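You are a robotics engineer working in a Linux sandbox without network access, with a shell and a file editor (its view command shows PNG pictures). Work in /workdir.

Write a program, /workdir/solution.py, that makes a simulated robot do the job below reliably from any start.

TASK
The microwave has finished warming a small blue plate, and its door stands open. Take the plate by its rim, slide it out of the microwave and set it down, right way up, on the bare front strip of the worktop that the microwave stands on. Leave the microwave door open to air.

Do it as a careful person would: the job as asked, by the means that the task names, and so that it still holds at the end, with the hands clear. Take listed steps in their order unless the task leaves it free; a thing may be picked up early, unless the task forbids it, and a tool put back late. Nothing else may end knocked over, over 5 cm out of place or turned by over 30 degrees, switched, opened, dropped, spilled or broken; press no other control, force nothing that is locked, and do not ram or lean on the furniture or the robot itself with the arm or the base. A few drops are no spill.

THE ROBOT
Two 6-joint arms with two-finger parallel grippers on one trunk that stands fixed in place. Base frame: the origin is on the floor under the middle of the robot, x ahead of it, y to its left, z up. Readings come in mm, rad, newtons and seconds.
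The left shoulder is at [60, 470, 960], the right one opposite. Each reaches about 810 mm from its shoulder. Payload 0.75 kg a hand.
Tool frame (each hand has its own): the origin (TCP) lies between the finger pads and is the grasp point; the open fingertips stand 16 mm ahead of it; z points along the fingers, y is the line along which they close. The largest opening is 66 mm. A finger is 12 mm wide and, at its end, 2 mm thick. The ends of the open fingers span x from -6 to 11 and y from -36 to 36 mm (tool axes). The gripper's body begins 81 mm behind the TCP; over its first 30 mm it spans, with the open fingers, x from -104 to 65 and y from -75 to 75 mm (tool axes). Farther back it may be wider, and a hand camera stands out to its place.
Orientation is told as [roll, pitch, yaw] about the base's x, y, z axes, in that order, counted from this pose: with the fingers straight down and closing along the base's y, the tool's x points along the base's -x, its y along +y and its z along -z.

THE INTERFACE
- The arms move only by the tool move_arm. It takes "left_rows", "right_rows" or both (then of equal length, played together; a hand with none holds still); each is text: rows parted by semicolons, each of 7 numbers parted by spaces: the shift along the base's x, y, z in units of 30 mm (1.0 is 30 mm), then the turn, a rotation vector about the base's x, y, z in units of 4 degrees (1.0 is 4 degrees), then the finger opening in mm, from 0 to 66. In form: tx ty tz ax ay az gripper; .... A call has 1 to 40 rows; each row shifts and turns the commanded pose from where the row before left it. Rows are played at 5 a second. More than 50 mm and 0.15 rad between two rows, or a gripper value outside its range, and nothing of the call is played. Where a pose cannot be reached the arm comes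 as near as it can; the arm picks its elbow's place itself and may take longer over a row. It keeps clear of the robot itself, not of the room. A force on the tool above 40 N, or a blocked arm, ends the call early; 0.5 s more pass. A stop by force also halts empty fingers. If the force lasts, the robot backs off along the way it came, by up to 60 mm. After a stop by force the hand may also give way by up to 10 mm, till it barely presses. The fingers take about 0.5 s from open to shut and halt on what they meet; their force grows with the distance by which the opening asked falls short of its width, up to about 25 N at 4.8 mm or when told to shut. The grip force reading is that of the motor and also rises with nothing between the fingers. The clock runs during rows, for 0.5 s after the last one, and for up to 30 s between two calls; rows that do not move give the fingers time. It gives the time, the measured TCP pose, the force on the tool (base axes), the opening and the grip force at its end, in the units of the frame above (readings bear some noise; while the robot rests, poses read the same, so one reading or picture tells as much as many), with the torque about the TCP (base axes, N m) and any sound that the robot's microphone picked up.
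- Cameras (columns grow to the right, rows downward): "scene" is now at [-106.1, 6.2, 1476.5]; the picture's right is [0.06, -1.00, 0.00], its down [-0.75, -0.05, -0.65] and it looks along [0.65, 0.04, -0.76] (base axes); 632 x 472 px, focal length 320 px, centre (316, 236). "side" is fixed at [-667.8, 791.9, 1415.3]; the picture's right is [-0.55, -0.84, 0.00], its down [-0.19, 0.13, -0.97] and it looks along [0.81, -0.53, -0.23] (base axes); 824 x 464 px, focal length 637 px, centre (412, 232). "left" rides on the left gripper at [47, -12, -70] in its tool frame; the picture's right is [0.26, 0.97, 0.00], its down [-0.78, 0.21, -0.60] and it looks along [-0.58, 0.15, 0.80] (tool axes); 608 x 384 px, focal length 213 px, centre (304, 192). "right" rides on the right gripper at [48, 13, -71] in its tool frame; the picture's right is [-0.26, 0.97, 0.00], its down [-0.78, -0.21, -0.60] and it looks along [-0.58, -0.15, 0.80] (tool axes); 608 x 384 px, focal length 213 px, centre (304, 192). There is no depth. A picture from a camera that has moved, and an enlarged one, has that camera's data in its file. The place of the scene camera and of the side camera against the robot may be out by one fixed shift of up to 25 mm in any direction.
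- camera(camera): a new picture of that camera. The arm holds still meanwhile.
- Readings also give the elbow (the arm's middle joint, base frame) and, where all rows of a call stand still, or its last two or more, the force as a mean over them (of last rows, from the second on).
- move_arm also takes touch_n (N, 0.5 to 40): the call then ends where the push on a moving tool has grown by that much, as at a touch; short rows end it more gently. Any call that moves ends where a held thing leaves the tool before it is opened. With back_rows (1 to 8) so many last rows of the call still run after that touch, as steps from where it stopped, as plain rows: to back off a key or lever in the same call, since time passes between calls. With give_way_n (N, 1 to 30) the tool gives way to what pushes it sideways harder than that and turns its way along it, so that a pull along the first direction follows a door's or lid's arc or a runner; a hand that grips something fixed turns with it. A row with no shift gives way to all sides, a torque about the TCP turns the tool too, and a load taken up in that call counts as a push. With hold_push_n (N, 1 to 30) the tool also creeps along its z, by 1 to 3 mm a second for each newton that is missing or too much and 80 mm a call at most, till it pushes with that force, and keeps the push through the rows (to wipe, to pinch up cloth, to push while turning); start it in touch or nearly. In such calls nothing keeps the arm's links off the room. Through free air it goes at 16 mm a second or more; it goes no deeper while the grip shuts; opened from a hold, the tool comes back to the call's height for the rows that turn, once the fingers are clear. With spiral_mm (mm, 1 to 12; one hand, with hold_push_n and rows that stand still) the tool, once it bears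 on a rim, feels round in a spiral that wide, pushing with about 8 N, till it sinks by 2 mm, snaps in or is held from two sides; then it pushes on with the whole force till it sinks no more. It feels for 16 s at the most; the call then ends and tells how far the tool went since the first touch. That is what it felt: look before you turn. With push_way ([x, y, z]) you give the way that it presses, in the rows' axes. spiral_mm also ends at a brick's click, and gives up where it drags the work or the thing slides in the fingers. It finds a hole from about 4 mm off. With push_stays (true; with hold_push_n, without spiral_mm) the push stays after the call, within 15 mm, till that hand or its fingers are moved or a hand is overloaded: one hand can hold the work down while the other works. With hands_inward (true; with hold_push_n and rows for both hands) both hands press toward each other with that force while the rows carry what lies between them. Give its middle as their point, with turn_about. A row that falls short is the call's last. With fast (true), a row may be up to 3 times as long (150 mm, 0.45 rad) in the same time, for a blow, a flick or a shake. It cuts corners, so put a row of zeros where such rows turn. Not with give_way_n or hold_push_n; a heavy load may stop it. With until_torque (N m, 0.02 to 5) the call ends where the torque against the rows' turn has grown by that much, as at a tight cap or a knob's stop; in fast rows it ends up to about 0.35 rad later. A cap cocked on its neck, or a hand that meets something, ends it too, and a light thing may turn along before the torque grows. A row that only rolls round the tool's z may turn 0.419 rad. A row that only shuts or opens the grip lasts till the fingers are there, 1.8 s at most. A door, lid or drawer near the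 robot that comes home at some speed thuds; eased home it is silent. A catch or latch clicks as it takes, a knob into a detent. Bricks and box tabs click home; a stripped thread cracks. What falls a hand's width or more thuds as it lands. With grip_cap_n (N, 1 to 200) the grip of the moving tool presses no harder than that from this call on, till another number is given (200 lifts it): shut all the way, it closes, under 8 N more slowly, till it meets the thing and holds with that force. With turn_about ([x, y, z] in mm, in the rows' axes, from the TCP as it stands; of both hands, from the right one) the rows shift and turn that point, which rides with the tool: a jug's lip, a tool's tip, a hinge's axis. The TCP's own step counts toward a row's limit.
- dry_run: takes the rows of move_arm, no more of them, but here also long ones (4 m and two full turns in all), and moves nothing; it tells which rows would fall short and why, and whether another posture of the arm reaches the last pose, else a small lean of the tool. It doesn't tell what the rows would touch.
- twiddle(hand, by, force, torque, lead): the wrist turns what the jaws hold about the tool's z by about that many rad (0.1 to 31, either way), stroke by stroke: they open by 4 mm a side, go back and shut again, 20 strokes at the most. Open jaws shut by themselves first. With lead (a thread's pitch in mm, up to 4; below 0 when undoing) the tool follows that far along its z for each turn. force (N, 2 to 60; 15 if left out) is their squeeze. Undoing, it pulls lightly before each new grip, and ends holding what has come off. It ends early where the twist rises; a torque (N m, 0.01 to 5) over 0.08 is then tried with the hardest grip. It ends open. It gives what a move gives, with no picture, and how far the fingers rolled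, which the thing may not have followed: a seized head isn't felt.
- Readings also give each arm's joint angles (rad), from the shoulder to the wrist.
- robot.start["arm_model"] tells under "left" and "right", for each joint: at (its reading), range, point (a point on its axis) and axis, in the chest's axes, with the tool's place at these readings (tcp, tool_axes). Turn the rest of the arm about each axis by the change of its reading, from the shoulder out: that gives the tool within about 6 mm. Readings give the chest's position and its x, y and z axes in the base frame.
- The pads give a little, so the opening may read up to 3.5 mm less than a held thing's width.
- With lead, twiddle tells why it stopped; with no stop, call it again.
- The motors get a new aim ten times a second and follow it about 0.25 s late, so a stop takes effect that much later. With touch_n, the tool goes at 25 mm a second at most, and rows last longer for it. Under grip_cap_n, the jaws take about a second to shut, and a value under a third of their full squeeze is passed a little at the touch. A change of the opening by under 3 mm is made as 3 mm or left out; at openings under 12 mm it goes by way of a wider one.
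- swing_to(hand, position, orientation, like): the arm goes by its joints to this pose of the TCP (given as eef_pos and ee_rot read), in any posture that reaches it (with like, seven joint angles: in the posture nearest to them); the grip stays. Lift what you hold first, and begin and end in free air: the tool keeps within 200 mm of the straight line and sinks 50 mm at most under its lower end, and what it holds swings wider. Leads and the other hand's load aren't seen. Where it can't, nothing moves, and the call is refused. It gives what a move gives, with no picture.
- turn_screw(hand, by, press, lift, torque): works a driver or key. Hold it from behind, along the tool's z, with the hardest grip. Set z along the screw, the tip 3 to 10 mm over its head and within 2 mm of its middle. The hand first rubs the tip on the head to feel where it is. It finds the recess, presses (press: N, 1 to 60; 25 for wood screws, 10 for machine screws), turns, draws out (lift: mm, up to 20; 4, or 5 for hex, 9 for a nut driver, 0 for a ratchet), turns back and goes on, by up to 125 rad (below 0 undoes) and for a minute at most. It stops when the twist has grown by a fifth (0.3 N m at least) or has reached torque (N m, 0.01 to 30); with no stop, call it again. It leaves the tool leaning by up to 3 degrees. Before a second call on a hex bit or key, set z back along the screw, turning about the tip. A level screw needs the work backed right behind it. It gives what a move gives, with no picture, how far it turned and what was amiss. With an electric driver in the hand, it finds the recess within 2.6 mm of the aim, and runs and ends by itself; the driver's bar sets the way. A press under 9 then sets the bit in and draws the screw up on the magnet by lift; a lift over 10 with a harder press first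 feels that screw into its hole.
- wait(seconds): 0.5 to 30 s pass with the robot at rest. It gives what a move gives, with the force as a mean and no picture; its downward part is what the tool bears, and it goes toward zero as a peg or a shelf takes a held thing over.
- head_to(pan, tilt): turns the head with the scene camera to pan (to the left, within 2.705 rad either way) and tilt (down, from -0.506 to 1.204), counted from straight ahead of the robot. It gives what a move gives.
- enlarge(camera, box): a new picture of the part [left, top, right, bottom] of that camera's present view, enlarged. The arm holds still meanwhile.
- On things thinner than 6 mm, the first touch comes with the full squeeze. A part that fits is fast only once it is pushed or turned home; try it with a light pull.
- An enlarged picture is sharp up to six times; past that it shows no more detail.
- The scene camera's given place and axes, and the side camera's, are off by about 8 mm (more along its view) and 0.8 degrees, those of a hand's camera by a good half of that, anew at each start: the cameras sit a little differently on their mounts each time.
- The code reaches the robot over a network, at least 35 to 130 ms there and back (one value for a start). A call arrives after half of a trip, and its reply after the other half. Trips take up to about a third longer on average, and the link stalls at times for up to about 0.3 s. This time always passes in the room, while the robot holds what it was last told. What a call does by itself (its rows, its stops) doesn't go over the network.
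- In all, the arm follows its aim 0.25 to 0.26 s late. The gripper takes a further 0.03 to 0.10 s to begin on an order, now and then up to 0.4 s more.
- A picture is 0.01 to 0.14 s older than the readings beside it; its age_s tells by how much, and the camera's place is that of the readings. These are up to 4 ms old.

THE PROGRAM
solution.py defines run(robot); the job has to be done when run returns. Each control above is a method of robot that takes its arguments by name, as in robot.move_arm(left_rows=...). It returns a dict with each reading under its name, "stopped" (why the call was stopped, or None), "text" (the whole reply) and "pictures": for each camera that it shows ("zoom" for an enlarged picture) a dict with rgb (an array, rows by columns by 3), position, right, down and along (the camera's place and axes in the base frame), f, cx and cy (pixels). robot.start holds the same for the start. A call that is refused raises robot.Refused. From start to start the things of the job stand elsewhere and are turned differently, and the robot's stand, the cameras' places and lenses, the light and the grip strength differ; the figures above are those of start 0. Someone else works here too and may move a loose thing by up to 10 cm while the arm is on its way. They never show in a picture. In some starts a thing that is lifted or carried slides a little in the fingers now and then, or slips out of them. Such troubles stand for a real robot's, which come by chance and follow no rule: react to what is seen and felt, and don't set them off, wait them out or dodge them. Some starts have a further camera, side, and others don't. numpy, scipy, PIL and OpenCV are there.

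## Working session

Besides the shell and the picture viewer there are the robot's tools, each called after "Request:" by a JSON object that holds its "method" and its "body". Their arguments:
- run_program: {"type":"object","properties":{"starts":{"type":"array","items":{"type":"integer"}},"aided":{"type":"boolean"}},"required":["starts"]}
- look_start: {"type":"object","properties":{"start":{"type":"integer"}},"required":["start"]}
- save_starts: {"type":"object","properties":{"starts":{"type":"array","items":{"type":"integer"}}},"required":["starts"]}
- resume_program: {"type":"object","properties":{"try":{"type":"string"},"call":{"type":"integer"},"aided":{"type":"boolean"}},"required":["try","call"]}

Start 0 reads:
clock: 0.0
left_eef_pos: [271.4, 643.2, 1217.8]
left_ee_rot: [-0.012, 0.016, 0.002]
left_ft_force: [-1.1, -1.1, -0.9]
left_wrist_torque: [0.08, -0.05, 0.0]
left_opening: 65.9
left_finger_force: 0.1
left_joint angles: [-0.686, -0.134, 0.0, 1.173, -0.002, 2.124, -0.686]
left_elbow: [75.2, 482.0, 1265.0]
right_eef_pos: [308.0, -175.4, 1127.1]
right_ee_rot: [-0.009, 0.005, 0.002]
right_ft_force: [-0.6, -0.5, -1.3]
right_wrist_torque: [-0.02, 0.04, 0.05]
right_opening: 65.9
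right_finger_force: 0.1
right_joint angles: [0.871, 0.127, 0.0, 1.183, -0.002, 1.84, 0.869]
right_elbow: [123.0, -395.0, 1249.9]
chest position: [0.1, -0.1, 960.1]
chest axes: [[1.0, 0.0, 0.0], [0.0, 1.0, 0.0], [0.0, 0.0, 1.0]]
head pan, tilt: [0.061, 0.857]
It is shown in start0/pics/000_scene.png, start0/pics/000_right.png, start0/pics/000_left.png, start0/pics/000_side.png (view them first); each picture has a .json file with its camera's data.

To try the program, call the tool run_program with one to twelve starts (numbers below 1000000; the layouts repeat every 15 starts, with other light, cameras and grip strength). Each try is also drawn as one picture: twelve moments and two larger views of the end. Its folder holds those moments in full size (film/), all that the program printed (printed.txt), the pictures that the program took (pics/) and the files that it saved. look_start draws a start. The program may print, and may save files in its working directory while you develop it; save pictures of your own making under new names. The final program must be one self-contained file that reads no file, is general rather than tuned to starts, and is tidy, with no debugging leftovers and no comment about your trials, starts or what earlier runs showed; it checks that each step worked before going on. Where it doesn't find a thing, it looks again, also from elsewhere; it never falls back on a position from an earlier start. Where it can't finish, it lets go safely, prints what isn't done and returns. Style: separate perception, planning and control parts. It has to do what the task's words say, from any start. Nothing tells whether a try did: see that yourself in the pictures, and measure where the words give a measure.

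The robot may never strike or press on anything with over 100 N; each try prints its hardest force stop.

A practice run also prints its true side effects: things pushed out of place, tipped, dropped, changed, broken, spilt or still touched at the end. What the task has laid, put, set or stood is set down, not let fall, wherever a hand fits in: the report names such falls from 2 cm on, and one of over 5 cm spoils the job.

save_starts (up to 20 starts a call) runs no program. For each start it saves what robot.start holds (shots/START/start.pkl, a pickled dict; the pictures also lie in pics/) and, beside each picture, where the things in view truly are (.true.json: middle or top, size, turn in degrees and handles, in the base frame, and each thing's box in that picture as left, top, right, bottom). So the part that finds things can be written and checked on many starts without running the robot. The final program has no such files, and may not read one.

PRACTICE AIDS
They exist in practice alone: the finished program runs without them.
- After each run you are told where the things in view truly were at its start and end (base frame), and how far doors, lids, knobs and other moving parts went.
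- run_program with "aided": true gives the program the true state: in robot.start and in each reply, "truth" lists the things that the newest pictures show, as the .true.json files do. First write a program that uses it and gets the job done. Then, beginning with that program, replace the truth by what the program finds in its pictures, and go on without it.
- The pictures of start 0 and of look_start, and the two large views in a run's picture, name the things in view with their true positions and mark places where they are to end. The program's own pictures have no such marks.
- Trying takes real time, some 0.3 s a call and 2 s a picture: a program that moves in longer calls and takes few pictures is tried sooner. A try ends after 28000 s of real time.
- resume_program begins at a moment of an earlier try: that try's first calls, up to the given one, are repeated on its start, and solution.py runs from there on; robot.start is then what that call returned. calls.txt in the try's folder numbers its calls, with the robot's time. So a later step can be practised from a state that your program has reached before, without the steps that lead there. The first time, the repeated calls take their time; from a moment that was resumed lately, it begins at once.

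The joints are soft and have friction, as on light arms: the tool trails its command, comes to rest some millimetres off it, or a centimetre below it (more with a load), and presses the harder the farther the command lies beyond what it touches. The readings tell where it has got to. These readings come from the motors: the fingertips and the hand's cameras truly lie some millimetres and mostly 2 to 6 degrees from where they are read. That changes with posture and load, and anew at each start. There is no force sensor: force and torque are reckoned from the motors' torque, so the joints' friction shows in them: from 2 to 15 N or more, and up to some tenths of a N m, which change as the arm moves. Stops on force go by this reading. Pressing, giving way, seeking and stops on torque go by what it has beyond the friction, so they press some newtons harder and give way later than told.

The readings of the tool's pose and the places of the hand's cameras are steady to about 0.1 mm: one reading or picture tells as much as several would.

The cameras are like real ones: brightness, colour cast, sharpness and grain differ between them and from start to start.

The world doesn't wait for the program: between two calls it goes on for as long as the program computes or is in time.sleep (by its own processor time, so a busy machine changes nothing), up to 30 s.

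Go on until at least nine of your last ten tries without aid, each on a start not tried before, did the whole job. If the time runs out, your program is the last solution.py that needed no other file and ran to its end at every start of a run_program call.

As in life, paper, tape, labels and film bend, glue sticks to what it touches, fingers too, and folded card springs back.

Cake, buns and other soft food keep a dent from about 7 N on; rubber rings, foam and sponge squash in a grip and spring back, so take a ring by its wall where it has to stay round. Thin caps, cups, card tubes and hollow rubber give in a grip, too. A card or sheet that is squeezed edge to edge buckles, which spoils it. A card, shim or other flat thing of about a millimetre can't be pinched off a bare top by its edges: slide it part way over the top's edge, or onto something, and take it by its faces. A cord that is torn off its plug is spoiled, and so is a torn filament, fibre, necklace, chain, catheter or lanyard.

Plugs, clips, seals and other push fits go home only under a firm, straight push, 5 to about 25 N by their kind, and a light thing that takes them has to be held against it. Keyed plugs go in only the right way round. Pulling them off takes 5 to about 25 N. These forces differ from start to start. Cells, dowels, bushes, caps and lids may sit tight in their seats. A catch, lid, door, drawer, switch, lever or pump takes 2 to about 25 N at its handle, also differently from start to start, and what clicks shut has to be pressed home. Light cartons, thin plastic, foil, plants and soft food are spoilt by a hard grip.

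```bash
cd /workdir && ls -laR . | head -50 && cat start0/pics/*.json; nproc; free -g; python3 -V
```

```text
.:
total 16
drwxr-xr-x  4 agent agent 4096 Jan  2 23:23 .
drwxr-xr-x 22 root  root  4096 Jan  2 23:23 ..
drwxr-xr-x  2 agent agent 4096 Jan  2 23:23 pics
drwxr-xr-x  3 agent agent 4096 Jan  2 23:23 start0

./pics:
total 8
drwxr-xr-x 2 agent agent 4096 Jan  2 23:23 .
drwxr-xr-x 4 agent agent 4096 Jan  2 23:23 ..

./start0:
total 12
drwxr-xr-x 3 agent agent 4096 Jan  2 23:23 .
drwxr-xr-x 4 agent agent 4096 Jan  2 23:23 ..
drwxr-xr-x 2 agent agent 4096 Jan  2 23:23 pics

./start0/pics:
total 1664
drwxr-xr-x 2 agent agent   4096 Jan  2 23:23 .
drwxr-xr-x 3 agent agent   4096 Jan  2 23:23 ..
-rw-r--r-- 1 agent agent    195 Jan  1  1970 000_left.json
-rw-r--r-- 1 agent agent 319489 Jan  1  1970 000_left.png
-rw-r--r-- 1 agent agent    198 Jan  1  1970 000_right.json
-rw-r--r-- 1 agent agent 344044 Jan  1  1970 000_right.png
-rw-r--r-- 1 agent agent    195 Jan  1  1970 000_scene.json
-rw-r--r-- 1 agent agent 445998 Jan  1  1970 000_scene.png
-rw-r--r-- 1 agent agent    196 Jan  1  1970 000_side.json
-rw-r--r-- 1 agent agent 564047 Jan  1  1970 000_side.png
{"position": [225.8, 631.8, 1289.2], "right": [-0.2583, 0.966, -0.0079], "down": [0.7847, 0.2145, 0.5815], "along": [0.5634, 0.1439, -0.8135], "f": 213.4, "cx": 304.0, "cy": 192.0, "age_s": 0.05}{"position": [262.2, -161.0, 1198.0], "right": [0.2545, 0.967, -0.0104], "down": [0.7789, -0.1986, 0.5949], "along": [0.5731, -0.1596, -0.8038], "f": 213.4, "cx": 304.0, "cy": 192.0, "age_s": 0.017}{"position": [-106.1, 6.2, 1476.5], "right": [0.0606, -0.9982, 0.0], "down": [-0.7544, -0.0458, -0.6548], "along": [0.6536, 0.0397, -0.7558], "f": 320.1, "cx": 316.0, "cy": 236.0, "age_s": 0.026}{"position": [-667.8, 791.9, 1415.3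], "right": [-0.5487, -0.836, 0.0], "down": [-0.191, 0.1254, -0.9736], "along": [0.8139, -0.5342, -0.2285], "f": 637.4, "cx": 412.0, "cy": 232.0, "age_s": 0.024}2
               total        used        free      shared  buff/cache   available
Mem:               3           0           3           0           0           3
Swap:              0           0           0
Python 3.13.15
```

View /workdir/start0/pics/000_scene.png

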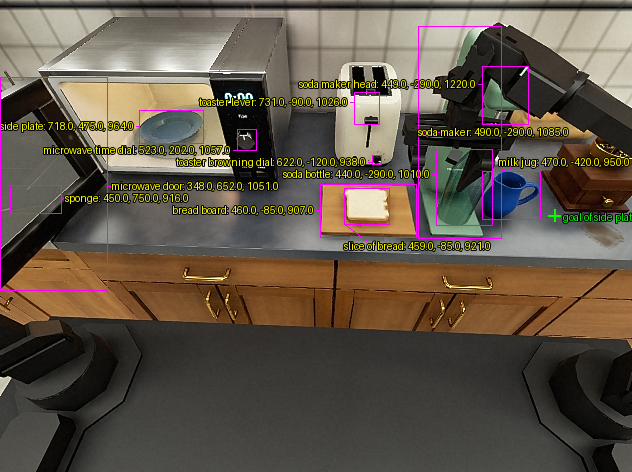

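View /workdir/start0/pics/000_right.png

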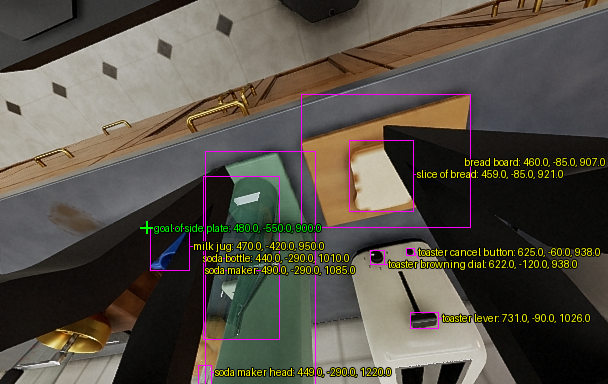

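View /workdir/start0/pics/000_left.png

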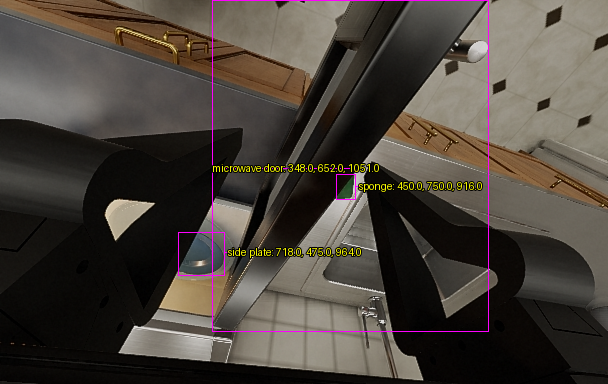

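View /workdir/start0/pics/000_side.png

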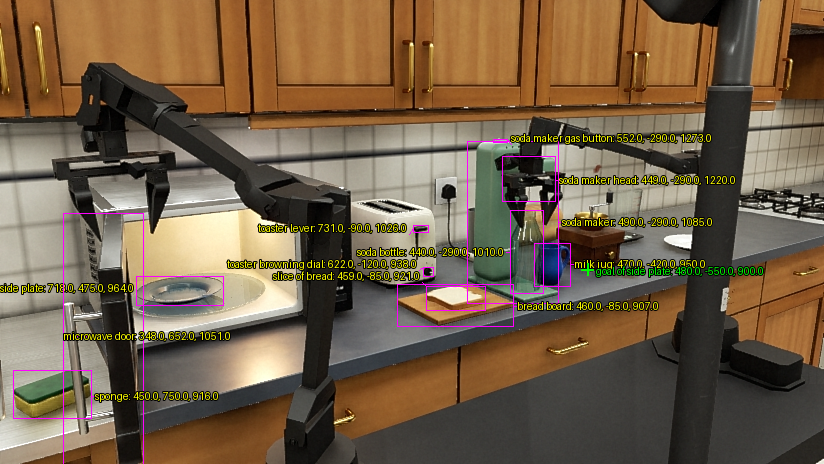

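Request:
{"method": "save_starts", "body": {"starts": [0,1,2,3,4,5,6,7,8,9,10,11,12,13,14]}}

```text
shots/0: start.pkl, pics/000_scene.true.json, pics/000_right.true.json, pics/000_left.true.json, pics/000_side.true.json
shots/1: start.pkl, pics/000_scene.true.json, pics/000_right.true.json, pics/000_left.true.json, pics/000_side.true.json
shots/2: start.pkl, pics/000_scene.true.json, pics/000_right.true.json, pics/000_left.true.json, pics/000_side.true.json
shots/3: start.pkl, pics/000_scene.true.json, pics/000_right.true.json, pics/000_left.true.json, pics/000_side.true.json
shots/4: start.pkl, pics/000_scene.true.json, pics/000_right.true.json, pics/000_left.true.json, pics/000_side.true.json
shots/5: start.pkl, pics/000_scene.true.json, pics/000_right.true.json, pics/000_left.true.json, pics/000_side.true.json
shots/6: start.pkl, pics/000_scene.true.json, pics/000_right.true.json, pics/000_left.true.json, pics/000_side.true.json
shots/7: start.pkl, pics/000_scene.true.json, pics/000_right.true.json, pics/000_left.true.json, pics/000_side.true.json
shots/8: start.pkl, pics/000_scene.true.json, pics/000_right.true.json, pics/000_left.true.json, pics/000_side.true.json
shots/9: start.pkl, pics/000_scene.true.json, pics/000_right.true.json, pics/000_left.true.json, pics/000_side.true.json
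start 10: the simulator could not run this start; take another
shots/11: start.pkl, pics/000_scene.true.json, pics/000_right.true.json, pics/000_left.true.json, pics/000_side.true.json
shots/12: start.pkl, pics/000_scene.true.json, pics/000_right.true.json, pics/000_left.true.json, pics/000_side.true.json
shots/13: start.pkl, pics/000_scene.true.json, pics/000_right.true.json, pics/000_left.true.json, pics/000_side.true.json
shots/14: start.pkl, pics/000_scene.true.json, pics/000_right.true.json, pics/000_left.true.json, pics/000_side.true.json
```

```bash
cd /workdir && ls shots/0 shots/0/pics; cat shots/0/pics/000_scene.true.json; echo; python3 -c "
import pickle,pprint
d=pickle.load(open('shots/0/start.pkl','rb'))
for k,v in d.items():
    if k=='pictures':
        for c,p in v.items(): print(c,{a:(b.shape if a=='rgb' else b) for a,b in p.items()})
    else: print(k,repr(v))
"
```

```text
shots/0:
pics
start.pkl

shots/0/pics:
000_left.json
000_left.png
000_left.true.json
000_right.json
000_right.png
000_right.true.json
000_scene.json
000_scene.png
000_scene.true.json
000_side.json
000_side.png
000_side.true.json
{"time_s": 0.0, "things": [{"name": "side plate", "centre": [718.0, 475.0, 964.0], "size": [180.0, 180.0, 24.0], "yaw": 171.0, "tilt": 0, "foot_top_z": [952.0, 976.0], "box": [139, 110, 203, 143]}, {"name": "left worktop", "top": [480.0, -550.0, 900.0], "size": [2300.0, 260.0], "yaw": -90.0}, {"name": "microwave door", "centre": [348.0, 652.0, 1051.0], "handles": [[199.0, 731.0, 1051.0]], "moves": "turns", "axis": [0.0, 0.0, -1.0], "pivot": [534.0, 633.0, 1045.0], "now": 100.0, "shut_open": [0.0, 100.0], "box": [0, 77, 107, 290]}, {"name": "soda maker head", "centre": [449.0, -290.0, 1220.0], "handles": [[415.0, -290.0, 1221.0]], "moves": "slides", "axis":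 [0.0, 0.0, -1.0], "now": 1.8, "shut_open": [0.0, 78.0], "box": [482, 66, 528, 124]}, {"name": "soda bottle", "centre": [440.0, -290.0, 1010.0], "size": [80.0, 78.0, 197.0], "yaw": -90.0, "tilt": 0, "foot_top_z": [912.0, 1109.0], "box": [436, 149, 492, 225]}, {"name": "slice of bread", "centre": [459.0, -85.0, 921.0], "corners": [[505.0, -136.0, 924.0], [508.0, -38.0, 921.0], [406.0, -42.0, 925.0], [408.0, -131.0, 924.0]], "top_z": 927.0, "box": [344, 188, 389, 224]}, {"name": "soda maker", "centre": [490.0, -290.0, 1085.0], "size": [120.0, 220.0, 370.0], "yaw": -90.0, "tilt": 0, "foot_top_z": [900.0, 1270.0], "box": [418, 26, 501, 238]}, {"name": "bread board", "centre": [460.0, -85.0, 907.0], "size": [220.0, 170.0, 14.0], "yaw": -90.0, "tilt": 0, "foot_top_z": [900.0, 914.0], "box": [320, 184, 416, 237]}, {"name": "soda maker gas button", "centre": [552.0, -290.0, 1273.0], "handles": [[552.0, -290.0, 1275.0]], "moves": "slides", "axis": [0.0, 0.0, -1.0], "now": -0.0, "shut_open": [0.0, 3.0]}, {"name": "milk jug", "centre": [470.0, -420.0, 950.0], "size": [115.0, 75.0, 100.0], "yaw": -90.0, "tilt": 0, "foot_top_z": [900.0, 1000.0], "handles": [[470.0, -473.0, 964.0]], "box": [482, 171, 540, 219]}, {"name": "sponge", "centre": [450.0, 750.0, 916.0], "corners": [[493.0, 718.0, 903.0], [463.0, 802.0, 903.0], [407.0, 782.0, 917.0], [437.0, 698.0, 929.0]], "top_z": 932.0, "box": [10, 185, 61, 213]}, {"name": "toaster browning dial", "centre": [622.0, -120.0, 938.0], "handles": [[621.0, -120.0, 938.0]], "moves": "turns", "axis": [1.0, 0.0, 0.0], "pivot": [627.0, -120.0, 938.0], "now": 100.0, "shut_open": [0.0, 250.0], "box": [372, 155, 381, 164]}, {"name": "toaster cancel button", "centre": [625.0, -60.0, 938.0], "handles": [[623.0, -60.0, 938.0]], "moves": "slides", "axis":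 [1.0, 0.0, 0.0], "now": -0.0, "shut_open": [0.0, 2.0]}, {"name": "microwave time dial", "centre": [523.0, 202.0, 1057.0], "handles": [[520.0, 202.0, 1057.0]], "moves": "turns", "axis": [1.0, 0.0, 0.0], "pivot": [534.0, 202.0, 1057.0], "now": 0.0, "shut_open": [0.0, 330.0], "box": [237, 129, 256, 150]}, {"name": "toaster lever", "centre": [731.0, -90.0, 1026.0], "handles": [[612.0, -90.0, 1063.0]], "moves": "slides", "axis": [0.0, 0.0, -1.0], "now": -0.0, "shut_open": [0.0, 76.0], "box": [354, 92, 379, 124]}]}
stopped None
text 'clock: 0.0\nleft_eef_pos: [271.4, 643.2, 1217.8]\nleft_ee_rot: [-0.012, 0.016, 0.002]\nleft_ft_force: [-1.1, -1.1, -0.9]\nleft_wrist_torque: [0.08, -0.05, 0.0]\nleft_opening: 65.9\nleft_finger_force: 0.1\nleft_joint angles: [-0.686, -0.134, 0.0, 1.173, -0.002, 2.124, -0.686]\nleft_elbow: [75.2, 482.0, 1265.0]\nright_eef_pos: [308.0, -175.4, 1127.1]\nright_ee_rot: [-0.009, 0.005, 0.002]\nright_ft_force: [-0.6, -0.5, -1.3]\nright_wrist_torque: [-0.02, 0.04, 0.05]\nright_opening: 65.9\nright_finger_force: 0.1\nright_joint angles: [0.871, 0.127, 0.0, 1.183, -0.002, 1.84, 0.869]\nright_elbow: [123.0, -395.0, 1249.9]\nchest position: [0.1, -0.1, 960.1]\nchest axes: [[1.0, 0.0, 0.0], [0.0, 1.0, 0.0], [0.0, 0.0, 1.0]]\nhead pan, tilt: [0.061, 0.857]'
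clock 0.0
left_eef_pos [271.4, 643.2, 1217.8]
left_ee_rot [-0.012, 0.016, 0.002]
left_ft_force [-1.1, -1.1, -0.9]
left_wrist_torque [0.08, -0.05, 0.0]
left_opening 65.9
left_finger_force 0.1
left_joint angles [-0.686, -0.134, 0.0, 1.173, -0.002, 2.124, -0.686]
left_elbow [75.2, 482.0, 1265.0]
right_eef_pos [308.0, -175.4, 1127.1]
right_ee_rot [-0.009, 0.005, 0.002]
right_ft_force [-0.6, -0.5, -1.3]
right_wrist_torque [-0.02, 0.04, 0.05]
right_opening 65.9
right_finger_force 0.1
right_joint angles [0.871, 0.127, 0.0, 1.183, -0.002, 1.84, 0.869]
right_elbow [123.0, -395.0, 1249.9]
chest position [0.1, -0.1, 960.1]
chest axes [[1.0, 0.0, 0.0], [0.0, 1.0, 0.0], [0.0, 0.0, 1.0]]
head pan, tilt [0.061, 0.857]
scene {'position': array([-106.1,    6.2, 1476.5]), 'right': array([ 0.0606, -0.9982,  0.    ]), 'down': array([-0.7544, -0.0458, -0.6548]), 'along': array([ 0.6536,  0.0397, -0.7558]), 'f': 320.1, 'cx': 316.0, 'cy': 236.0, 'age_s': 0.026, 'rgb': (472, 632, 3)}
right {'position': array([ 262.2, -161. , 1198. ]), 'right': array([ 0.2545,  0.967 , -0.0104]), 'down': array([ 0.7789, -0.1986,  0.5949]), 'along': array([ 0.5731, -0.1596, -0.8038]), 'f': 213.4, 'cx': 304.0, 'cy': 192.0, 'age_s': 0.017, 'rgb': (384, 608, 3)}
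left {'position': array([ 225.8,  631.8, 1289.2]), 'right': array([-0.2583,  0.966 , -0.0079]), 'down': array([0.7847, 0.2145, 0.5815]), 'along': array([ 0.5634,  0.1439, -0.8135]), 'f': 213.4, 'cx': 304.0, 'cy': 192.0, 'age_s': 0.05, 'rgb': (384, 608, 3)}
side {'position': array([-667.8,  791.9, 1415.3]), 'right': array([-0.5487, -0.836 ,  0.    ]), 'down': array([-0.191 ,  0.1254, -0.9736]), 'along': array([ 0.8139, -0.5342, -0.2285]), 'f': 637.4, 'cx': 412.0, 'cy': 232.0, 'age_s': 0.024, 'rgb': (464, 824, 3)}
arm_model {'left': {'at': [-0.68626, -0.13387, 0.0, 1.17251, -0.0014, 2.12354, -0.68609], 'range': [[-3.05433, 3.05433], [-1.81514, 1.22173], [0.0, 0.0], [0.03491, 3.10669], [-3.05433, 3.05433], [-1.8326, 2.19911], [-3.05433, 3.05433]], 'point': [[60.0, 470.0, -48.0], [60.0, 470.0, 0.0], [60.0, 470.0, 0.0], [74.7, 482.0, 305.3], [208.0, 591.2, 406.8], [274.7, 645.8, 457.5], [272.9, 644.5, 352.8]], 'axis': [[0.0, 0.0, -1.0], [-0.6336, 0.7737, 0.0], [0.0, 0.0, 0.0], [-0.6336, 0.7737, 0.0], [-0.6666, -0.546, -0.5075], [-0.6342, 0.7732, 0.0012], [0.0167, 0.0121, 0.9998]], 'slides': [False, False, False, False, False, False, False], 'tcp': [271.4, 643.4, 257.8], 'tool_axes': [[-0.9999, -0.0016, 0.0159], [-0.0018, 0.9999, -0.0121], [-0.0159, -0.0121, -0.9998]]}, 'right': {'at': [0.87179, 0.12811, 0.0, 1.18368, -0.00192, 1.84028, 0.86935], 'range': [[-3.05433, 3.05433], [-1.81514, 1.22173], [0.0, 0.0], [0.03491, 3.10669], [-3.05433, 3.05433], [-1.8326, 2.19911], [-3.05433, 3.05433]], 'point': [[60.0, -470.0, -48.1], [60.0, -470.0, 0.0], [60.0, -470.0, 0.0], [122.7, -395.4, 289.9], [247.1, -247.5, 341.1], [309.3, -173.5, 366.7], [308.7, -174.4, 262.0]], 'axis': [[0.0, 0.0, 1.0], [-0.7655, 0.6435, 0.0], [0.0, 0.0, 0.0], [-0.7655, 0.6435, 0.0], [0.622, 0.7399, 0.2561], [-0.7651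, 0.6439, -0.0018], [-0.0054, -0.0093, -0.9999]], 'slides': [False, False, False, False, False, False, False], 'tcp': [308.3, -175.3, 167.0], 'tool_axes': [[-1.0, -0.0012, 0.0046], [-0.0012, 1.0, -0.0093], [-0.0046, -0.0093, -0.9999]]}}
```

```bash
cd /workdir && cat > summ.py <<'E'
import json,pickle,glob,sys,os
for s in sorted([int(x) for x in os.listdir('shots')]):
    if not os.path.exists(f'shots/{s}/start.pkl'): continue
    d=pickle.load(open(f'shots/{s}/start.pkl','rb'))
    T={}
    for f in glob.glob(f'shots/{s}/pics/*.true.json'):
        for t in json.load(open(f))['things']: T[t['name']]=t
    print('==',s,list(d['pictures']),'L',d['left_eef_pos'],d['left_ee_rot'],'R',d['right_eef_pos'],'chest',d['chest position'],d['head pan, tilt'], d['pictures']['scene']['position'],d['pictures']['scene']['f'],d['pictures']['scene']['rgb'].shape,d['pictures']['left']['f'],d['pictures']['left']['rgb'].shape)
    for n in T:
        if 'plate' in n or 'worktop' in n or 'microwave' in n: print('   ',{k:v for k,v in T[n].items() if k not in('box','moves')})
    print('   ',[(n,T[n].get('centre')) for n in T if not('plate' in n or 'worktop' in n or 'microwave' in n)])
E
python3 summ.py
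python3 -c "
from PIL import Image
import os
S=[0,1,2,3,4,5,6,7,8,9,11,12,13,14]
for k in range(0,14,6):
    im=Image.new('RGB',(632*3,472*2))
    for i,s in enumerate(S[k:k+6]):
        im.paste(Image.open(f'shots/{s}/pics/000_scene.png'),(632*(i%3),472*(i//3)))
    im.save(f'pics/m{k}.png')
"
```

```text
== 0 ['scene', 'right', 'left', 'side'] L [271.4, 643.2, 1217.8] [-0.012, 0.016, 0.002] R [308.0, -175.4, 1127.1] chest [0.1, -0.1, 960.1] [0.061, 0.857] [-106.1    6.2 1476.5] 320.1 (472, 632, 3) 213.4 (384, 608, 3)
    {'name': 'side plate', 'centre': [718.0, 475.0, 964.0], 'size': [180.0, 180.0, 24.0], 'yaw': 171.0, 'tilt': 0, 'foot_top_z': [952.0, 976.0]}
    {'name': 'left worktop', 'top': [480.0, -550.0, 900.0], 'size': [2300.0, 260.0], 'yaw': -90.0}
    {'name': 'microwave door', 'centre': [348.0, 652.0, 1051.0], 'handles': [[199.0, 731.0, 1051.0]], 'axis': [0.0, 0.0, -1.0], 'pivot': [534.0, 633.0, 1045.0], 'now': 100.0, 'shut_open': [0.0, 100.0]}
    {'name': 'microwave time dial', 'centre': [523.0, 202.0, 1057.0], 'handles': [[520.0, 202.0, 1057.0]], 'axis': [1.0, 0.0, 0.0], 'pivot': [534.0, 202.0, 1057.0], 'now': 0.0, 'shut_open': [0.0, 330.0]}
    [('soda maker head', [449.0, -290.0, 1220.0]), ('soda bottle', [440.0, -290.0, 1010.0]), ('slice of bread', [459.0, -85.0, 921.0]), ('soda maker', [490.0, -290.0, 1085.0]), ('bread board', [460.0, -85.0, 907.0]), ('soda maker gas button', [552.0, -290.0, 1273.0]), ('milk jug', [470.0, -420.0, 950.0]), ('sponge', [450.0, 750.0, 916.0]), ('toaster browning dial', [622.0, -120.0, 938.0]), ('toaster cancel button', [625.0, -60.0, 938.0]), ('toaster lever', [731.0, -90.0, 1026.0])]
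== 1 ['scene', 'right', 'left', 'side'] L [283.4, 64.4, 1126.0] [0.012, 0.005, 0.0] R [265.4, -117.9, 1126.2] chest [-0.1, 0.2, 960.0] [0.072, 0.508] [ -85.5    8.7 1515.9] 245.5 (472, 632, 3) 213.4 (384, 608, 3)
    {'name': 'side plate', 'centre': [727.0, 441.0, 964.0], 'size': [180.0, 180.0, 24.0], 'yaw': 138.0, 'tilt': 0, 'foot_top_z': [952.0, 976.0]}
    {'name': 'left worktop', 'top': [480.0, -550.0, 900.0], 'size': [2300.0, 260.0], 'yaw': -90.0}
    {'name': 'microwave time dial', 'centre': [523.0, 202.0, 1057.0], 'handles': [[520.0, 202.0, 1057.0]], 'axis': [1.0, 0.0, 0.0], 'pivot': [534.0, 202.0, 1057.0], 'now': 0.0, 'shut_open': [0.0, 330.0]}
    {'name': 'microwave start button', 'centre': [532.0, 180.0, 949.0], 'handles': [[530.0, 180.0, 949.0]], 'axis': [1.0, 0.0, 0.0], 'now': -0.0, 'shut_open': [0.0, 2.0]}
    {'name': 'microwave stop button', 'centre': [532.0, 224.0, 949.0], 'handles': [[530.0, 224.0, 949.0]], 'axis': [1.0, 0.0, 0.0], 'now': -0.0, 'shut_open': [0.0, 2.0]}
    [('soda maker head', [449.0, -236.0, 1221.0]), ('soda bottle', [440.0, -236.0, 1010.0]), ('slice of bread', [459.0, -31.0, 921.0]), ('bread board', [460.0, -31.0, 907.0]), ('soda maker', [490.0, -236.0, 1085.0]), ('soda maker gas button', [552.0, -236.0, 1273.0]), ('toaster cancel button', [625.0, -6.0, 938.0]), ('milk jug', [470.0, -420.0, 950.0]), ('toaster browning dial', [622.0, -66.0, 938.0])]
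== 2 ['scene', 'right', 'left', 'side'] L [279.1, 633.5, 1220.0] [-0.014, 0.017, 0.0] R [265.7, -116.2, 1126.6] chest [0.0, -0.1, 959.8] [-0.002, 0.932] [-1.1210e+02 -1.0000e-01  1.4693e+03] 238.7 (472, 632, 3) 213.4 (384, 608, 3)
    {'name': 'side plate', 'centre': [719.0, 424.0, 964.0], 'size': [180.0, 180.0, 24.0], 'yaw': 76.0, 'tilt': 0, 'foot_top_z': [952.0, 976.0]}
    {'name': 'left worktop', 'top': [480.0, -550.0, 900.0], 'size': [2300.0, 260.0], 'yaw': -90.0}
    {'name': 'microwave door', 'centre': [348.0, 651.0, 1051.0], 'handles': [[199.0, 731.0, 1051.0]], 'axis': [0.0, 0.0, -1.0], 'pivot': [534.0, 633.0, 1045.0], 'now': 100.0, 'shut_open': [0.0, 100.0]}
    {'name': 'microwave time dial', 'centre': [523.0, 201.0, 1057.0], 'handles': [[520.0, 201.0, 1057.0]], 'axis': [1.0, 0.0, 0.0], 'pivot': [534.0, 201.0, 1057.0], 'now': 0.0, 'shut_open': [0.0, 330.0]}
    {'name': 'microwave start button', 'centre': [532.0, 179.0, 949.0], 'handles': [[530.0, 179.0, 949.0]], 'axis': [1.0, 0.0, 0.0], 'now': -0.0, 'shut_open': [0.0, 2.0]}
    [('soda maker head', [449.0, -257.0, 1221.0]), ('soda bottle', [440.0, -257.0, 1010.0]), ('slice of bread', [459.0, -52.0, 921.0]), ('bread board', [460.0, -52.0, 907.0]), ('soda maker', [490.0, -257.0, 1085.0]), ('soda maker gas button', [552.0, -257.0, 1273.0]), ('sponge', [450.0, 750.0, 916.0]), ('milk jug', [470.0, -420.0, 950.0]), ('toaster browning dial', [622.0, -87.0, 938.0]), ('toaster cancel button', [625.0, -27.0, 938.0])]
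== 3 ['scene', 'right', 'left', 'side'] L [272.4, 641.7, 1220.9] [-0.014, 0.017, 0.0] R [256.3, -136.4, 1127.1] chest [0.0, 0.1, 959.9] [0.038, 0.567] [ -87.8    4.6 1508.8] 281.7 (472, 632, 3) 213.4 (384, 608, 3)
    {'name': 'side plate', 'centre': [716.0, 470.0, 964.0], 'size': [180.0, 180.0, 24.0], 'yaw': 9.0, 'tilt': 0, 'foot_top_z': [952.0, 976.0]}
    {'name': 'left worktop', 'top': [480.0, -550.0, 900.0], 'size': [2300.0, 260.0], 'yaw': -90.0}
    {'name': 'microwave door', 'centre': [348.0, 652.0, 1051.0], 'handles': [[199.0, 731.0, 1051.0]], 'axis': [0.0, 0.0, -1.0], 'pivot': [534.0, 633.0, 1045.0], 'now': 100.0, 'shut_open': [0.0, 100.0]}
    {'name': 'microwave time dial', 'centre': [523.0, 202.0, 1057.0], 'handles': [[520.0, 202.0, 1057.0]], 'axis': [1.0, 0.0, 0.0], 'pivot': [534.0, 202.0, 1057.0], 'now': 0.0, 'shut_open': [0.0, 330.0]}
    [('soda maker head', [479.0, -190.0, 1221.0]), ('soda bottle', [470.0, -190.0, 1010.0]), ('soda maker', [520.0, -190.0, 1085.0]), ('slice of bread', [489.0, 15.0, 921.0]), ('bread board', [490.0, 15.0, 907.0]), ('sponge', [450.0, 750.0, 916.0]), ('soda maker gas button', [582.0, -190.0, 1273.0]), ('milk jug', [470.0, -420.0, 950.0])]
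== 4 ['scene', 'right', 'left', 'side'] L [272.6, 641.2, 1220.6] [-0.012, 0.015, 0.0] R [300.0, -470.2, 1157.7] chest [0.1, -0.0, 960.1] [0.042, 0.738] [ -97.4    4.6 1489.1] 319.2 (472, 632, 3) 213.4 (384, 608, 3)
    {'name': 'side plate', 'centre': [683.0, 474.0, 964.0], 'size': [180.0, 180.0, 24.0], 'yaw': -75.0, 'tilt': 0, 'foot_top_z': [952.0, 976.0]}
    {'name': 'left worktop', 'top': [430.0, -550.0, 900.0], 'size': [2300.0, 260.0], 'yaw': -90.0}
    {'name': 'microwave door', 'centre': [298.0, 652.0, 1051.0], 'handles': [[149.0, 731.0, 1051.0]], 'axis': [0.0, 0.0, -1.0], 'pivot': [484.0, 633.0, 1045.0], 'now': 100.0, 'shut_open': [0.0, 100.0]}
    [('milk jug', [420.0, -420.0, 950.0]), ('soda maker head', [344.0, -190.0, 1221.0]), ('hand coffee mill crank', [500.0, -702.0, 1077.0]), ('soda maker', [385.0, -190.0, 1085.0]), ('soda bottle', [335.0, -190.0, 1010.0]), ('soda maker gas button', [447.0, -190.0, 1273.0]), ('hand coffee mill', [500.0, -650.0, 977.0]), ('coffee mill drawer', [490.0, -650.0, 931.0]), ('sponge', [400.0, 750.0, 916.0]), ('milk frother start button', [622.0, -410.0, 927.0]), ('frother jug', [700.0, -431.0, 987.0])]
== 5 ['scene', 'right', 'left', 'side'] L [281.9, 69.1, 1125.4] [0.012, 0.008, -0.001] R [263.4, -121.7, 1127.1] chest [0.0, 0.1, 960.1] [0.075, 0.817] [-103.2    7.9 1480.7] 240.6 (472, 632, 3) 213.4 (384, 608, 3)
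    {'name': 'side plate', 'centre': [717.0, 456.0, 964.0], 'size': [180.0, 180.0, 24.0], 'yaw': -62.0, 'tilt': 0, 'foot_top_z': [952.0, 976.0]}
    {'name': 'left worktop', 'top': [480.0, -550.0, 900.0], 'size': [2300.0, 260.0], 'yaw': -90.0}
    {'name': 'microwave time dial', 'centre': [523.0, 202.0, 1057.0], 'handles': [[520.0, 202.0, 1057.0]], 'axis': [1.0, 0.0, 0.0], 'pivot': [534.0, 202.0, 1057.0], 'now': 0.0, 'shut_open': [0.0, 330.0]}
    {'name': 'microwave start button', 'centre': [532.0, 180.0, 949.0], 'handles': [[530.0, 180.0, 949.0]], 'axis': [1.0, 0.0, 0.0], 'now': -0.0, 'shut_open': [0.0, 2.0]}
    {'name': 'microwave stop button', 'centre': [532.0, 224.0, 949.0], 'handles': [[530.0, 224.0, 949.0]], 'axis': [1.0, 0.0, 0.0], 'now': -0.0, 'shut_open': [0.0, 2.0]}
    [('soda maker head', [490.0, -190.0, 1221.0]), ('soda bottle', [481.0, -190.0, 1010.0]), ('slice of bread', [500.0, 15.0, 921.0]), ('bread board', [501.0, 15.0, 907.0]), ('soda maker', [531.0, -190.0, 1085.0]), ('soda maker gas button', [593.0, -190.0, 1273.0]), ('milk jug', [470.0, -420.0, 950.0]), ('toaster cancel button', [666.0, 40.0, 938.0]), ('toaster browning dial', [663.0, -20.0, 938.0])]
== 6 ['scene', 'right', 'left', 'side'] L [315.1, 538.3, 1135.6] [-0.012, -0.047, -0.293] R [299.6, -188.2, 1152.2] chest [-0.0, -0.3, 960.0] [0.016, 0.705] [ -95.4    1.5 1492.7] 281.9 (472, 632, 3) 213.4 (384, 608, 3)
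    {'name': 'side plate', 'centre': [768.0, 373.0, 964.0], 'size': [180.0, 180.0, 24.0], 'yaw': -61.0, 'tilt': 0, 'foot_top_z': [952.0, 976.0]}
    {'name': 'left worktop', 'top': [530.0, -600.0, 900.0], 'size': [2300.0, 260.0], 'yaw': -90.0}
    {'name': 'microwave door', 'centre': [398.0, 601.0, 1051.0], 'handles': [[249.0, 681.0, 1051.0]], 'axis': [0.0, 0.0, -1.0], 'pivot': [584.0, 583.0, 1045.0], 'now': 100.0, 'shut_open': [0.0, 100.0]}
    {'name': 'microwave time dial', 'centre': [573.0, 151.0, 1057.0], 'handles': [[570.0, 151.0, 1057.0]], 'axis': [1.0, 0.0, 0.0], 'pivot': [584.0, 151.0, 1057.0], 'now': 0.0, 'shut_open': [0.0, 330.0]}
    [('soda maker head', [499.0, -204.0, 1221.0]), ('soda bottle', [490.0, -204.0, 1010.0]), ('soda maker', [540.0, -204.0, 1085.0]), ('soda maker gas button', [602.0, -204.0, 1273.0]), ('sponge', [500.0, 700.0, 916.0]), ('slice of bread', [509.0, 1.0, 921.0]), ('bread board', [510.0, 1.0, 907.0]), ('milk jug', [520.0, -470.0, 950.0])]
== 7 ['scene', 'right', 'left', 'side'] L [260.2, 654.5, 1194.5] [-0.015, 0.016, 0.0] R [264.5, -118.1, 1126.7] chest [-0.0, -0.0, 960.1] [0.105, 0.66] [ -93.1   11.9 1497.9] 257.6 (472, 632, 3) 213.4 (384, 608, 3)
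    {'name': 'side plate', 'centre': [668.0, 499.0, 964.0], 'size': [180.0, 180.0, 24.0], 'yaw': -90.0, 'tilt': 0, 'foot_top_z': [952.0, 976.0]}
    {'name': 'left worktop', 'top': [430.0, -500.0, 900.0], 'size': [2300.0, 260.0], 'yaw': -90.0}
    {'name': 'microwave door', 'centre': [298.0, 702.0, 1051.0], 'handles': [[149.0, 781.0, 1051.0]], 'axis': [0.0, 0.0, -1.0], 'pivot': [484.0, 683.0, 1045.0], 'now': 100.0, 'shut_open': [0.0, 100.0]}
    {'name': 'microwave time dial', 'centre': [473.0, 251.0, 1057.0], 'handles': [[470.0, 251.0, 1057.0]], 'axis': [1.0, 0.0, 0.0], 'pivot': [484.0, 251.0, 1057.0], 'now': 0.0, 'shut_open': [0.0, 330.0]}
    {'name': 'microwave start button', 'centre': [482.0, 229.0, 949.0], 'handles': [[480.0, 229.0, 949.0]], 'axis': [1.0, 0.0, 0.0], 'now': -0.0, 'shut_open': [0.0, 2.0]}
    [('soda maker head', [399.0, -228.0, 1221.0]), ('soda bottle', [390.0, -228.0, 1010.0]), ('soda maker', [440.0, -228.0, 1085.0]), ('slice of bread', [409.0, -23.0, 921.0]), ('bread board', [410.0, -23.0, 907.0]), ('soda maker gas button', [502.0, -228.0, 1273.0]), ('milk jug', [420.0, -370.0, 950.0]), ('sponge', [400.0, 800.0, 916.0]), ('toaster browning dial', [572.0, -58.0, 938.0]), ('toaster cancel button', [575.0, 2.0, 938.0]), ('toaster lever', [681.0, -28.0, 1026.0])]
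== 8 ['scene', 'right', 'left', 'side'] L [267.3, 114.5, 1126.5] [0.012, 0.007, 0.0] R [258.9, -130.8, 1127.2] chest [0.1, -0.1, 960.0] [-0.099, 0.782] [-100.9  -10.6 1484.2] 304.1 (472, 632, 3) 213.4 (384, 608, 3)
    {'name': 'side plate', 'centre': [769.0, 502.0, 964.0], 'size': [180.0, 180.0, 24.0], 'yaw': -82.0, 'tilt': 0, 'foot_top_z': [952.0, 976.0]}
    {'name': 'left worktop', 'top': [530.0, -500.0, 900.0], 'size': [2300.0, 260.0], 'yaw': -90.0}
    {'name': 'microwave time dial', 'centre': [573.0, 251.0, 1057.0], 'handles': [[570.0, 251.0, 1057.0]], 'axis': [1.0, 0.0, 0.0], 'pivot': [584.0, 251.0, 1057.0], 'now': 0.0, 'shut_open': [0.0, 330.0]}
    {'name': 'microwave start button', 'centre': [582.0, 229.0, 949.0], 'handles': [[580.0, 229.0, 949.0]], 'axis': [1.0, 0.0, 0.0], 'now': -0.0, 'shut_open': [0.0, 2.0]}
    {'name': 'microwave stop button', 'centre': [582.0, 273.0, 949.0], 'handles': [[580.0, 273.0, 949.0]], 'axis': [1.0, 0.0, 0.0], 'now': -0.0, 'shut_open': [0.0, 2.0]}
    [('soda maker head', [527.0, -140.0, 1221.0]), ('soda bottle', [518.0, -140.0, 1010.0]), ('slice of bread', [537.0, 65.0, 921.0]), ('bread board', [538.0, 65.0, 907.0]), ('soda maker', [568.0, -140.0, 1085.0]), ('milk jug', [520.0, -370.0, 950.0]), ('soda maker gas button', [630.0, -140.0, 1273.0])]
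== 9 ['scene', 'right', 'left', 'side'] L [366.1, 639.3, 1164.5] [0.049, -0.092, -0.255] R [258.0, -131.0, 1147.5] chest [-0.2, -0.0, 960.1] [0.079, 0.654] [ -92.8    8.7 1498.5] 245.8 (472, 632, 3) 213.4 (384, 608, 3)
    {'name': 'side plate', 'centre': [760.0, 509.0, 964.0], 'size': [180.0, 180.0, 24.0], 'yaw': 6.0, 'tilt': 0, 'foot_top_z': [952.0, 976.0]}
    {'name': 'left worktop', 'top': [530.0, -500.0, 900.0], 'size': [2300.0, 260.0], 'yaw': -90.0}
    {'name': 'microwave door', 'centre': [398.0, 702.0, 1051.0], 'handles': [[249.0, 781.0, 1051.0]], 'axis': [0.0, 0.0, -1.0], 'pivot': [584.0, 683.0, 1045.0], 'now': 100.0, 'shut_open': [0.0, 100.0]}
    {'name': 'microwave time dial', 'centre': [573.0, 252.0, 1057.0], 'handles': [[570.0, 252.0, 1057.0]], 'axis': [1.0, 0.0, 0.0], 'pivot': [584.0, 252.0, 1057.0], 'now': 0.0, 'shut_open': [0.0, 330.0]}
    [('soda maker head', [499.0, -202.0, 1221.0]), ('soda bottle', [490.0, -202.0, 1010.0]), ('sponge', [500.0, 800.0, 916.0]), ('soda maker', [540.0, -202.0, 1085.0]), ('slice of bread', [509.0, 3.0, 921.0]), ('soda maker gas button', [602.0, -202.0, 1273.0]), ('bread board', [510.0, 3.0, 907.0]), ('milk jug', [520.0, -370.0, 950.0])]
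== 11 ['scene', 'right', 'left', 'side'] L [283.9, 64.4, 1126.4] [0.012, 0.005, 0.0] R [302.3, -185.9, 1154.2] chest [0.2, 0.0, 960.3] [0.009, 0.627] [-9.0700e+01  1.1000e+00  1.5018e+03] 272.0 (472, 632, 3) 213.4 (384, 608, 3)
    {'name': 'side plate', 'centre': [675.0, 394.0, 964.0], 'size': [180.0, 180.0, 24.0], 'yaw': -27.0, 'tilt': 0, 'foot_top_z': [952.0, 976.0]}
    {'name': 'left worktop', 'top': [430.0, -600.0, 900.0], 'size': [2300.0, 260.0], 'yaw': -90.0}
    {'name': 'microwave time dial', 'centre': [473.0, 151.0, 1057.0], 'handles': [[470.0, 151.0, 1057.0]], 'axis': [1.0, 0.0, 0.0], 'pivot': [484.0, 151.0, 1057.0], 'now': 0.0, 'shut_open': [0.0, 330.0]}
    {'name': 'microwave start button', 'centre': [482.0, 129.0, 949.0], 'handles': [[480.0, 129.0, 949.0]], 'axis': [1.0, 0.0, 0.0], 'now': -0.0, 'shut_open': [0.0, 2.0]}
    {'name': 'microwave stop button', 'centre': [482.0, 173.0, 949.0], 'handles': [[480.0, 173.0, 949.0]], 'axis': [1.0, 0.0, 0.0], 'now': -0.0, 'shut_open': [0.0, 2.0]}
    [('soda maker head', [399.0, -314.0, 1221.0]), ('soda bottle', [390.0, -314.0, 1010.0]), ('soda maker', [440.0, -314.0, 1085.0]), ('soda maker gas button', [502.0, -314.0, 1273.0]), ('slice of bread', [409.0, -109.0, 921.0]), ('bread board', [410.0, -109.0, 907.0]), ('toaster browning dial', [571.0, -144.0, 938.0]), ('milk jug', [420.0, -470.0, 950.0]), ('toaster cancel button', [575.0, -84.0, 938.0]), ('toaster lever', [681.0, -114.0, 1026.0])]
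== 12 ['scene', 'right', 'left', 'side'] L [300.1, 468.9, 1157.4] [-0.002, 0.007, 0.0] R [312.2, -279.8, 1157.8] chest [-0.0, -0.2, 960.1] [-0.066, 0.531] [ -86.4   -8.  1513. ] 273.2 (472, 632, 3) 213.4 (384, 608, 3)
    {'name': 'side plate', 'centre': [724.0, 331.0, 964.0], 'size': [180.0, 180.0, 24.0], 'yaw': 109.0, 'tilt': 0, 'foot_top_z': [952.0, 976.0]}
    {'name': 'left worktop', 'top': [480.0, -650.0, 900.0], 'size': [2300.0, 260.0], 'yaw': -90.0}
    {'name': 'microwave door', 'centre': [348.0, 552.0, 1051.0], 'handles': [[199.0, 631.0, 1051.0]], 'axis': [0.0, 0.0, -1.0], 'pivot': [534.0, 533.0, 1045.0], 'now': 100.0, 'shut_open': [0.0, 100.0]}
    {'name': 'microwave time dial', 'centre': [523.0, 101.0, 1057.0], 'handles': [[520.0, 101.0, 1057.0]], 'axis': [1.0, 0.0, 0.0], 'pivot': [534.0, 101.0, 1057.0], 'now': 0.0, 'shut_open': [0.0, 330.0]}
    [('soda maker head', [449.0, -366.0, 1221.0]), ('soda bottle', [440.0, -366.0, 1010.0]), ('soda maker', [490.0, -366.0, 1085.0]), ('soda maker gas button', [552.0, -366.0, 1273.0]), ('slice of bread', [459.0, -161.0, 921.0]), ('bread board', [460.0, -161.0, 907.0]), ('sponge', [450.0, 650.0, 916.0]), ('milk jug', [470.0, -520.0, 950.0]), ('toaster browning dial', [622.0, -196.0, 938.0]), ('toaster cancel button', [625.0, -136.0, 938.0])]
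== 13 ['scene', 'right', 'left', 'side'] L [378.6, 545.0, 1198.1] [0.229, -0.412, -0.63] R [289.7, -202.1, 1126.9] chest [-0.1, 0.2, 960.0] [-0.017, 0.862] [-106.5   -1.7 1476. ] 317.3 (472, 632, 3) 213.4 (384, 608, 3)
    {'name': 'side plate', 'centre': [729.0, 416.0, 964.0], 'size': [180.0, 180.0, 24.0], 'yaw': -175.0, 'tilt': 0, 'foot_top_z': [952.0, 976.0]}
    {'name': 'left worktop', 'top': [480.0, -600.0, 900.0], 'size': [2300.0, 260.0], 'yaw': -90.0}
    {'name': 'microwave door', 'centre': [347.0, 601.0, 1051.0], 'handles': [[198.0, 679.0, 1051.0]], 'axis': [0.0, 0.0, -1.0], 'pivot': [534.0, 583.0, 1045.0], 'now': 99.7, 'shut_open': [0.0, 100.0]}
    {'name': 'microwave time dial', 'centre': [523.0, 152.0, 1057.0], 'handles': [[520.0, 152.0, 1057.0]], 'axis': [1.0, 0.0, 0.0], 'pivot': [534.0, 152.0, 1057.0], 'now': 0.0, 'shut_open': [0.0, 330.0]}
    {'name': 'microwave start button', 'centre': [532.0, 130.0, 949.0], 'handles': [[530.0, 130.0, 949.0]], 'axis': [1.0, 0.0, 0.0], 'now': -0.0, 'shut_open': [0.0, 2.0]}
    [('soda maker head', [449.0, -280.0, 1221.0]), ('soda bottle', [440.0, -280.0, 1010.0]), ('soda maker', [490.0, -280.0, 1085.0]), ('slice of bread', [459.0, -75.0, 921.0]), ('bread board', [460.0, -75.0, 907.0]), ('soda maker gas button', [552.0, -280.0, 1273.0]), ('sponge', [450.0, 700.0, 916.0]), ('milk jug', [470.0, -470.0, 950.0]), ('toaster browning dial', [622.0, -110.0, 938.0]), ('toaster cancel button', [625.0, -50.0, 938.0])]
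== 14 ['scene', 'right', 'left', 'side'] L [272.1, 642.3, 1219.5] [-0.01, 0.016, 0.002] R [261.4, -125.7, 1126.8] chest [0.1, -0.1, 960.0] [0.079, 0.792] [-101.4    8.3 1483.2] 262.0 (472, 632, 3) 213.4 (384, 608, 3)
    {'name': 'side plate', 'centre': [711.0, 472.0, 964.0], 'size': [180.0, 180.0, 24.0], 'yaw': 174.0, 'tilt': 0, 'foot_top_z': [952.0, 976.0]}
    {'name': 'left worktop', 'top': [480.0, -550.0, 900.0], 'size': [2300.0, 260.0], 'yaw': -90.0}
    {'name': 'microwave door', 'centre': [348.0, 651.0, 1051.0], 'handles': [[199.0, 731.0, 1051.0]], 'axis': [0.0, 0.0, -1.0], 'pivot': [534.0, 633.0, 1045.0], 'now': 100.0, 'shut_open': [0.0, 100.0]}
    {'name': 'microwave time dial', 'centre': [523.0, 201.0, 1057.0], 'handles': [[520.0, 201.0, 1057.0]], 'axis': [1.0, 0.0, 0.0], 'pivot': [534.0, 201.0, 1057.0], 'now': 0.0, 'shut_open': [0.0, 330.0]}
    {'name': 'microwave start button', 'centre': [532.0, 179.0, 949.0], 'handles': [[530.0, 179.0, 949.0]], 'axis': [1.0, 0.0, 0.0], 'now': -0.0, 'shut_open': [0.0, 2.0]}
    [('soda maker head', [480.0, -190.0, 1221.0]), ('soda bottle', [471.0, -190.0, 1010.0]), ('soda maker', [521.0, -190.0, 1085.0]), ('slice of bread', [490.0, 15.0, 921.0]), ('bread board', [491.0, 15.0, 907.0]), ('soda maker gas button', [583.0, -190.0, 1273.0]), ('sponge', [450.0, 750.0, 916.0]), ('milk jug', [470.0, -420.0, 950.0]), ('toaster browning dial', [653.0, -20.0, 938.0])]
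```

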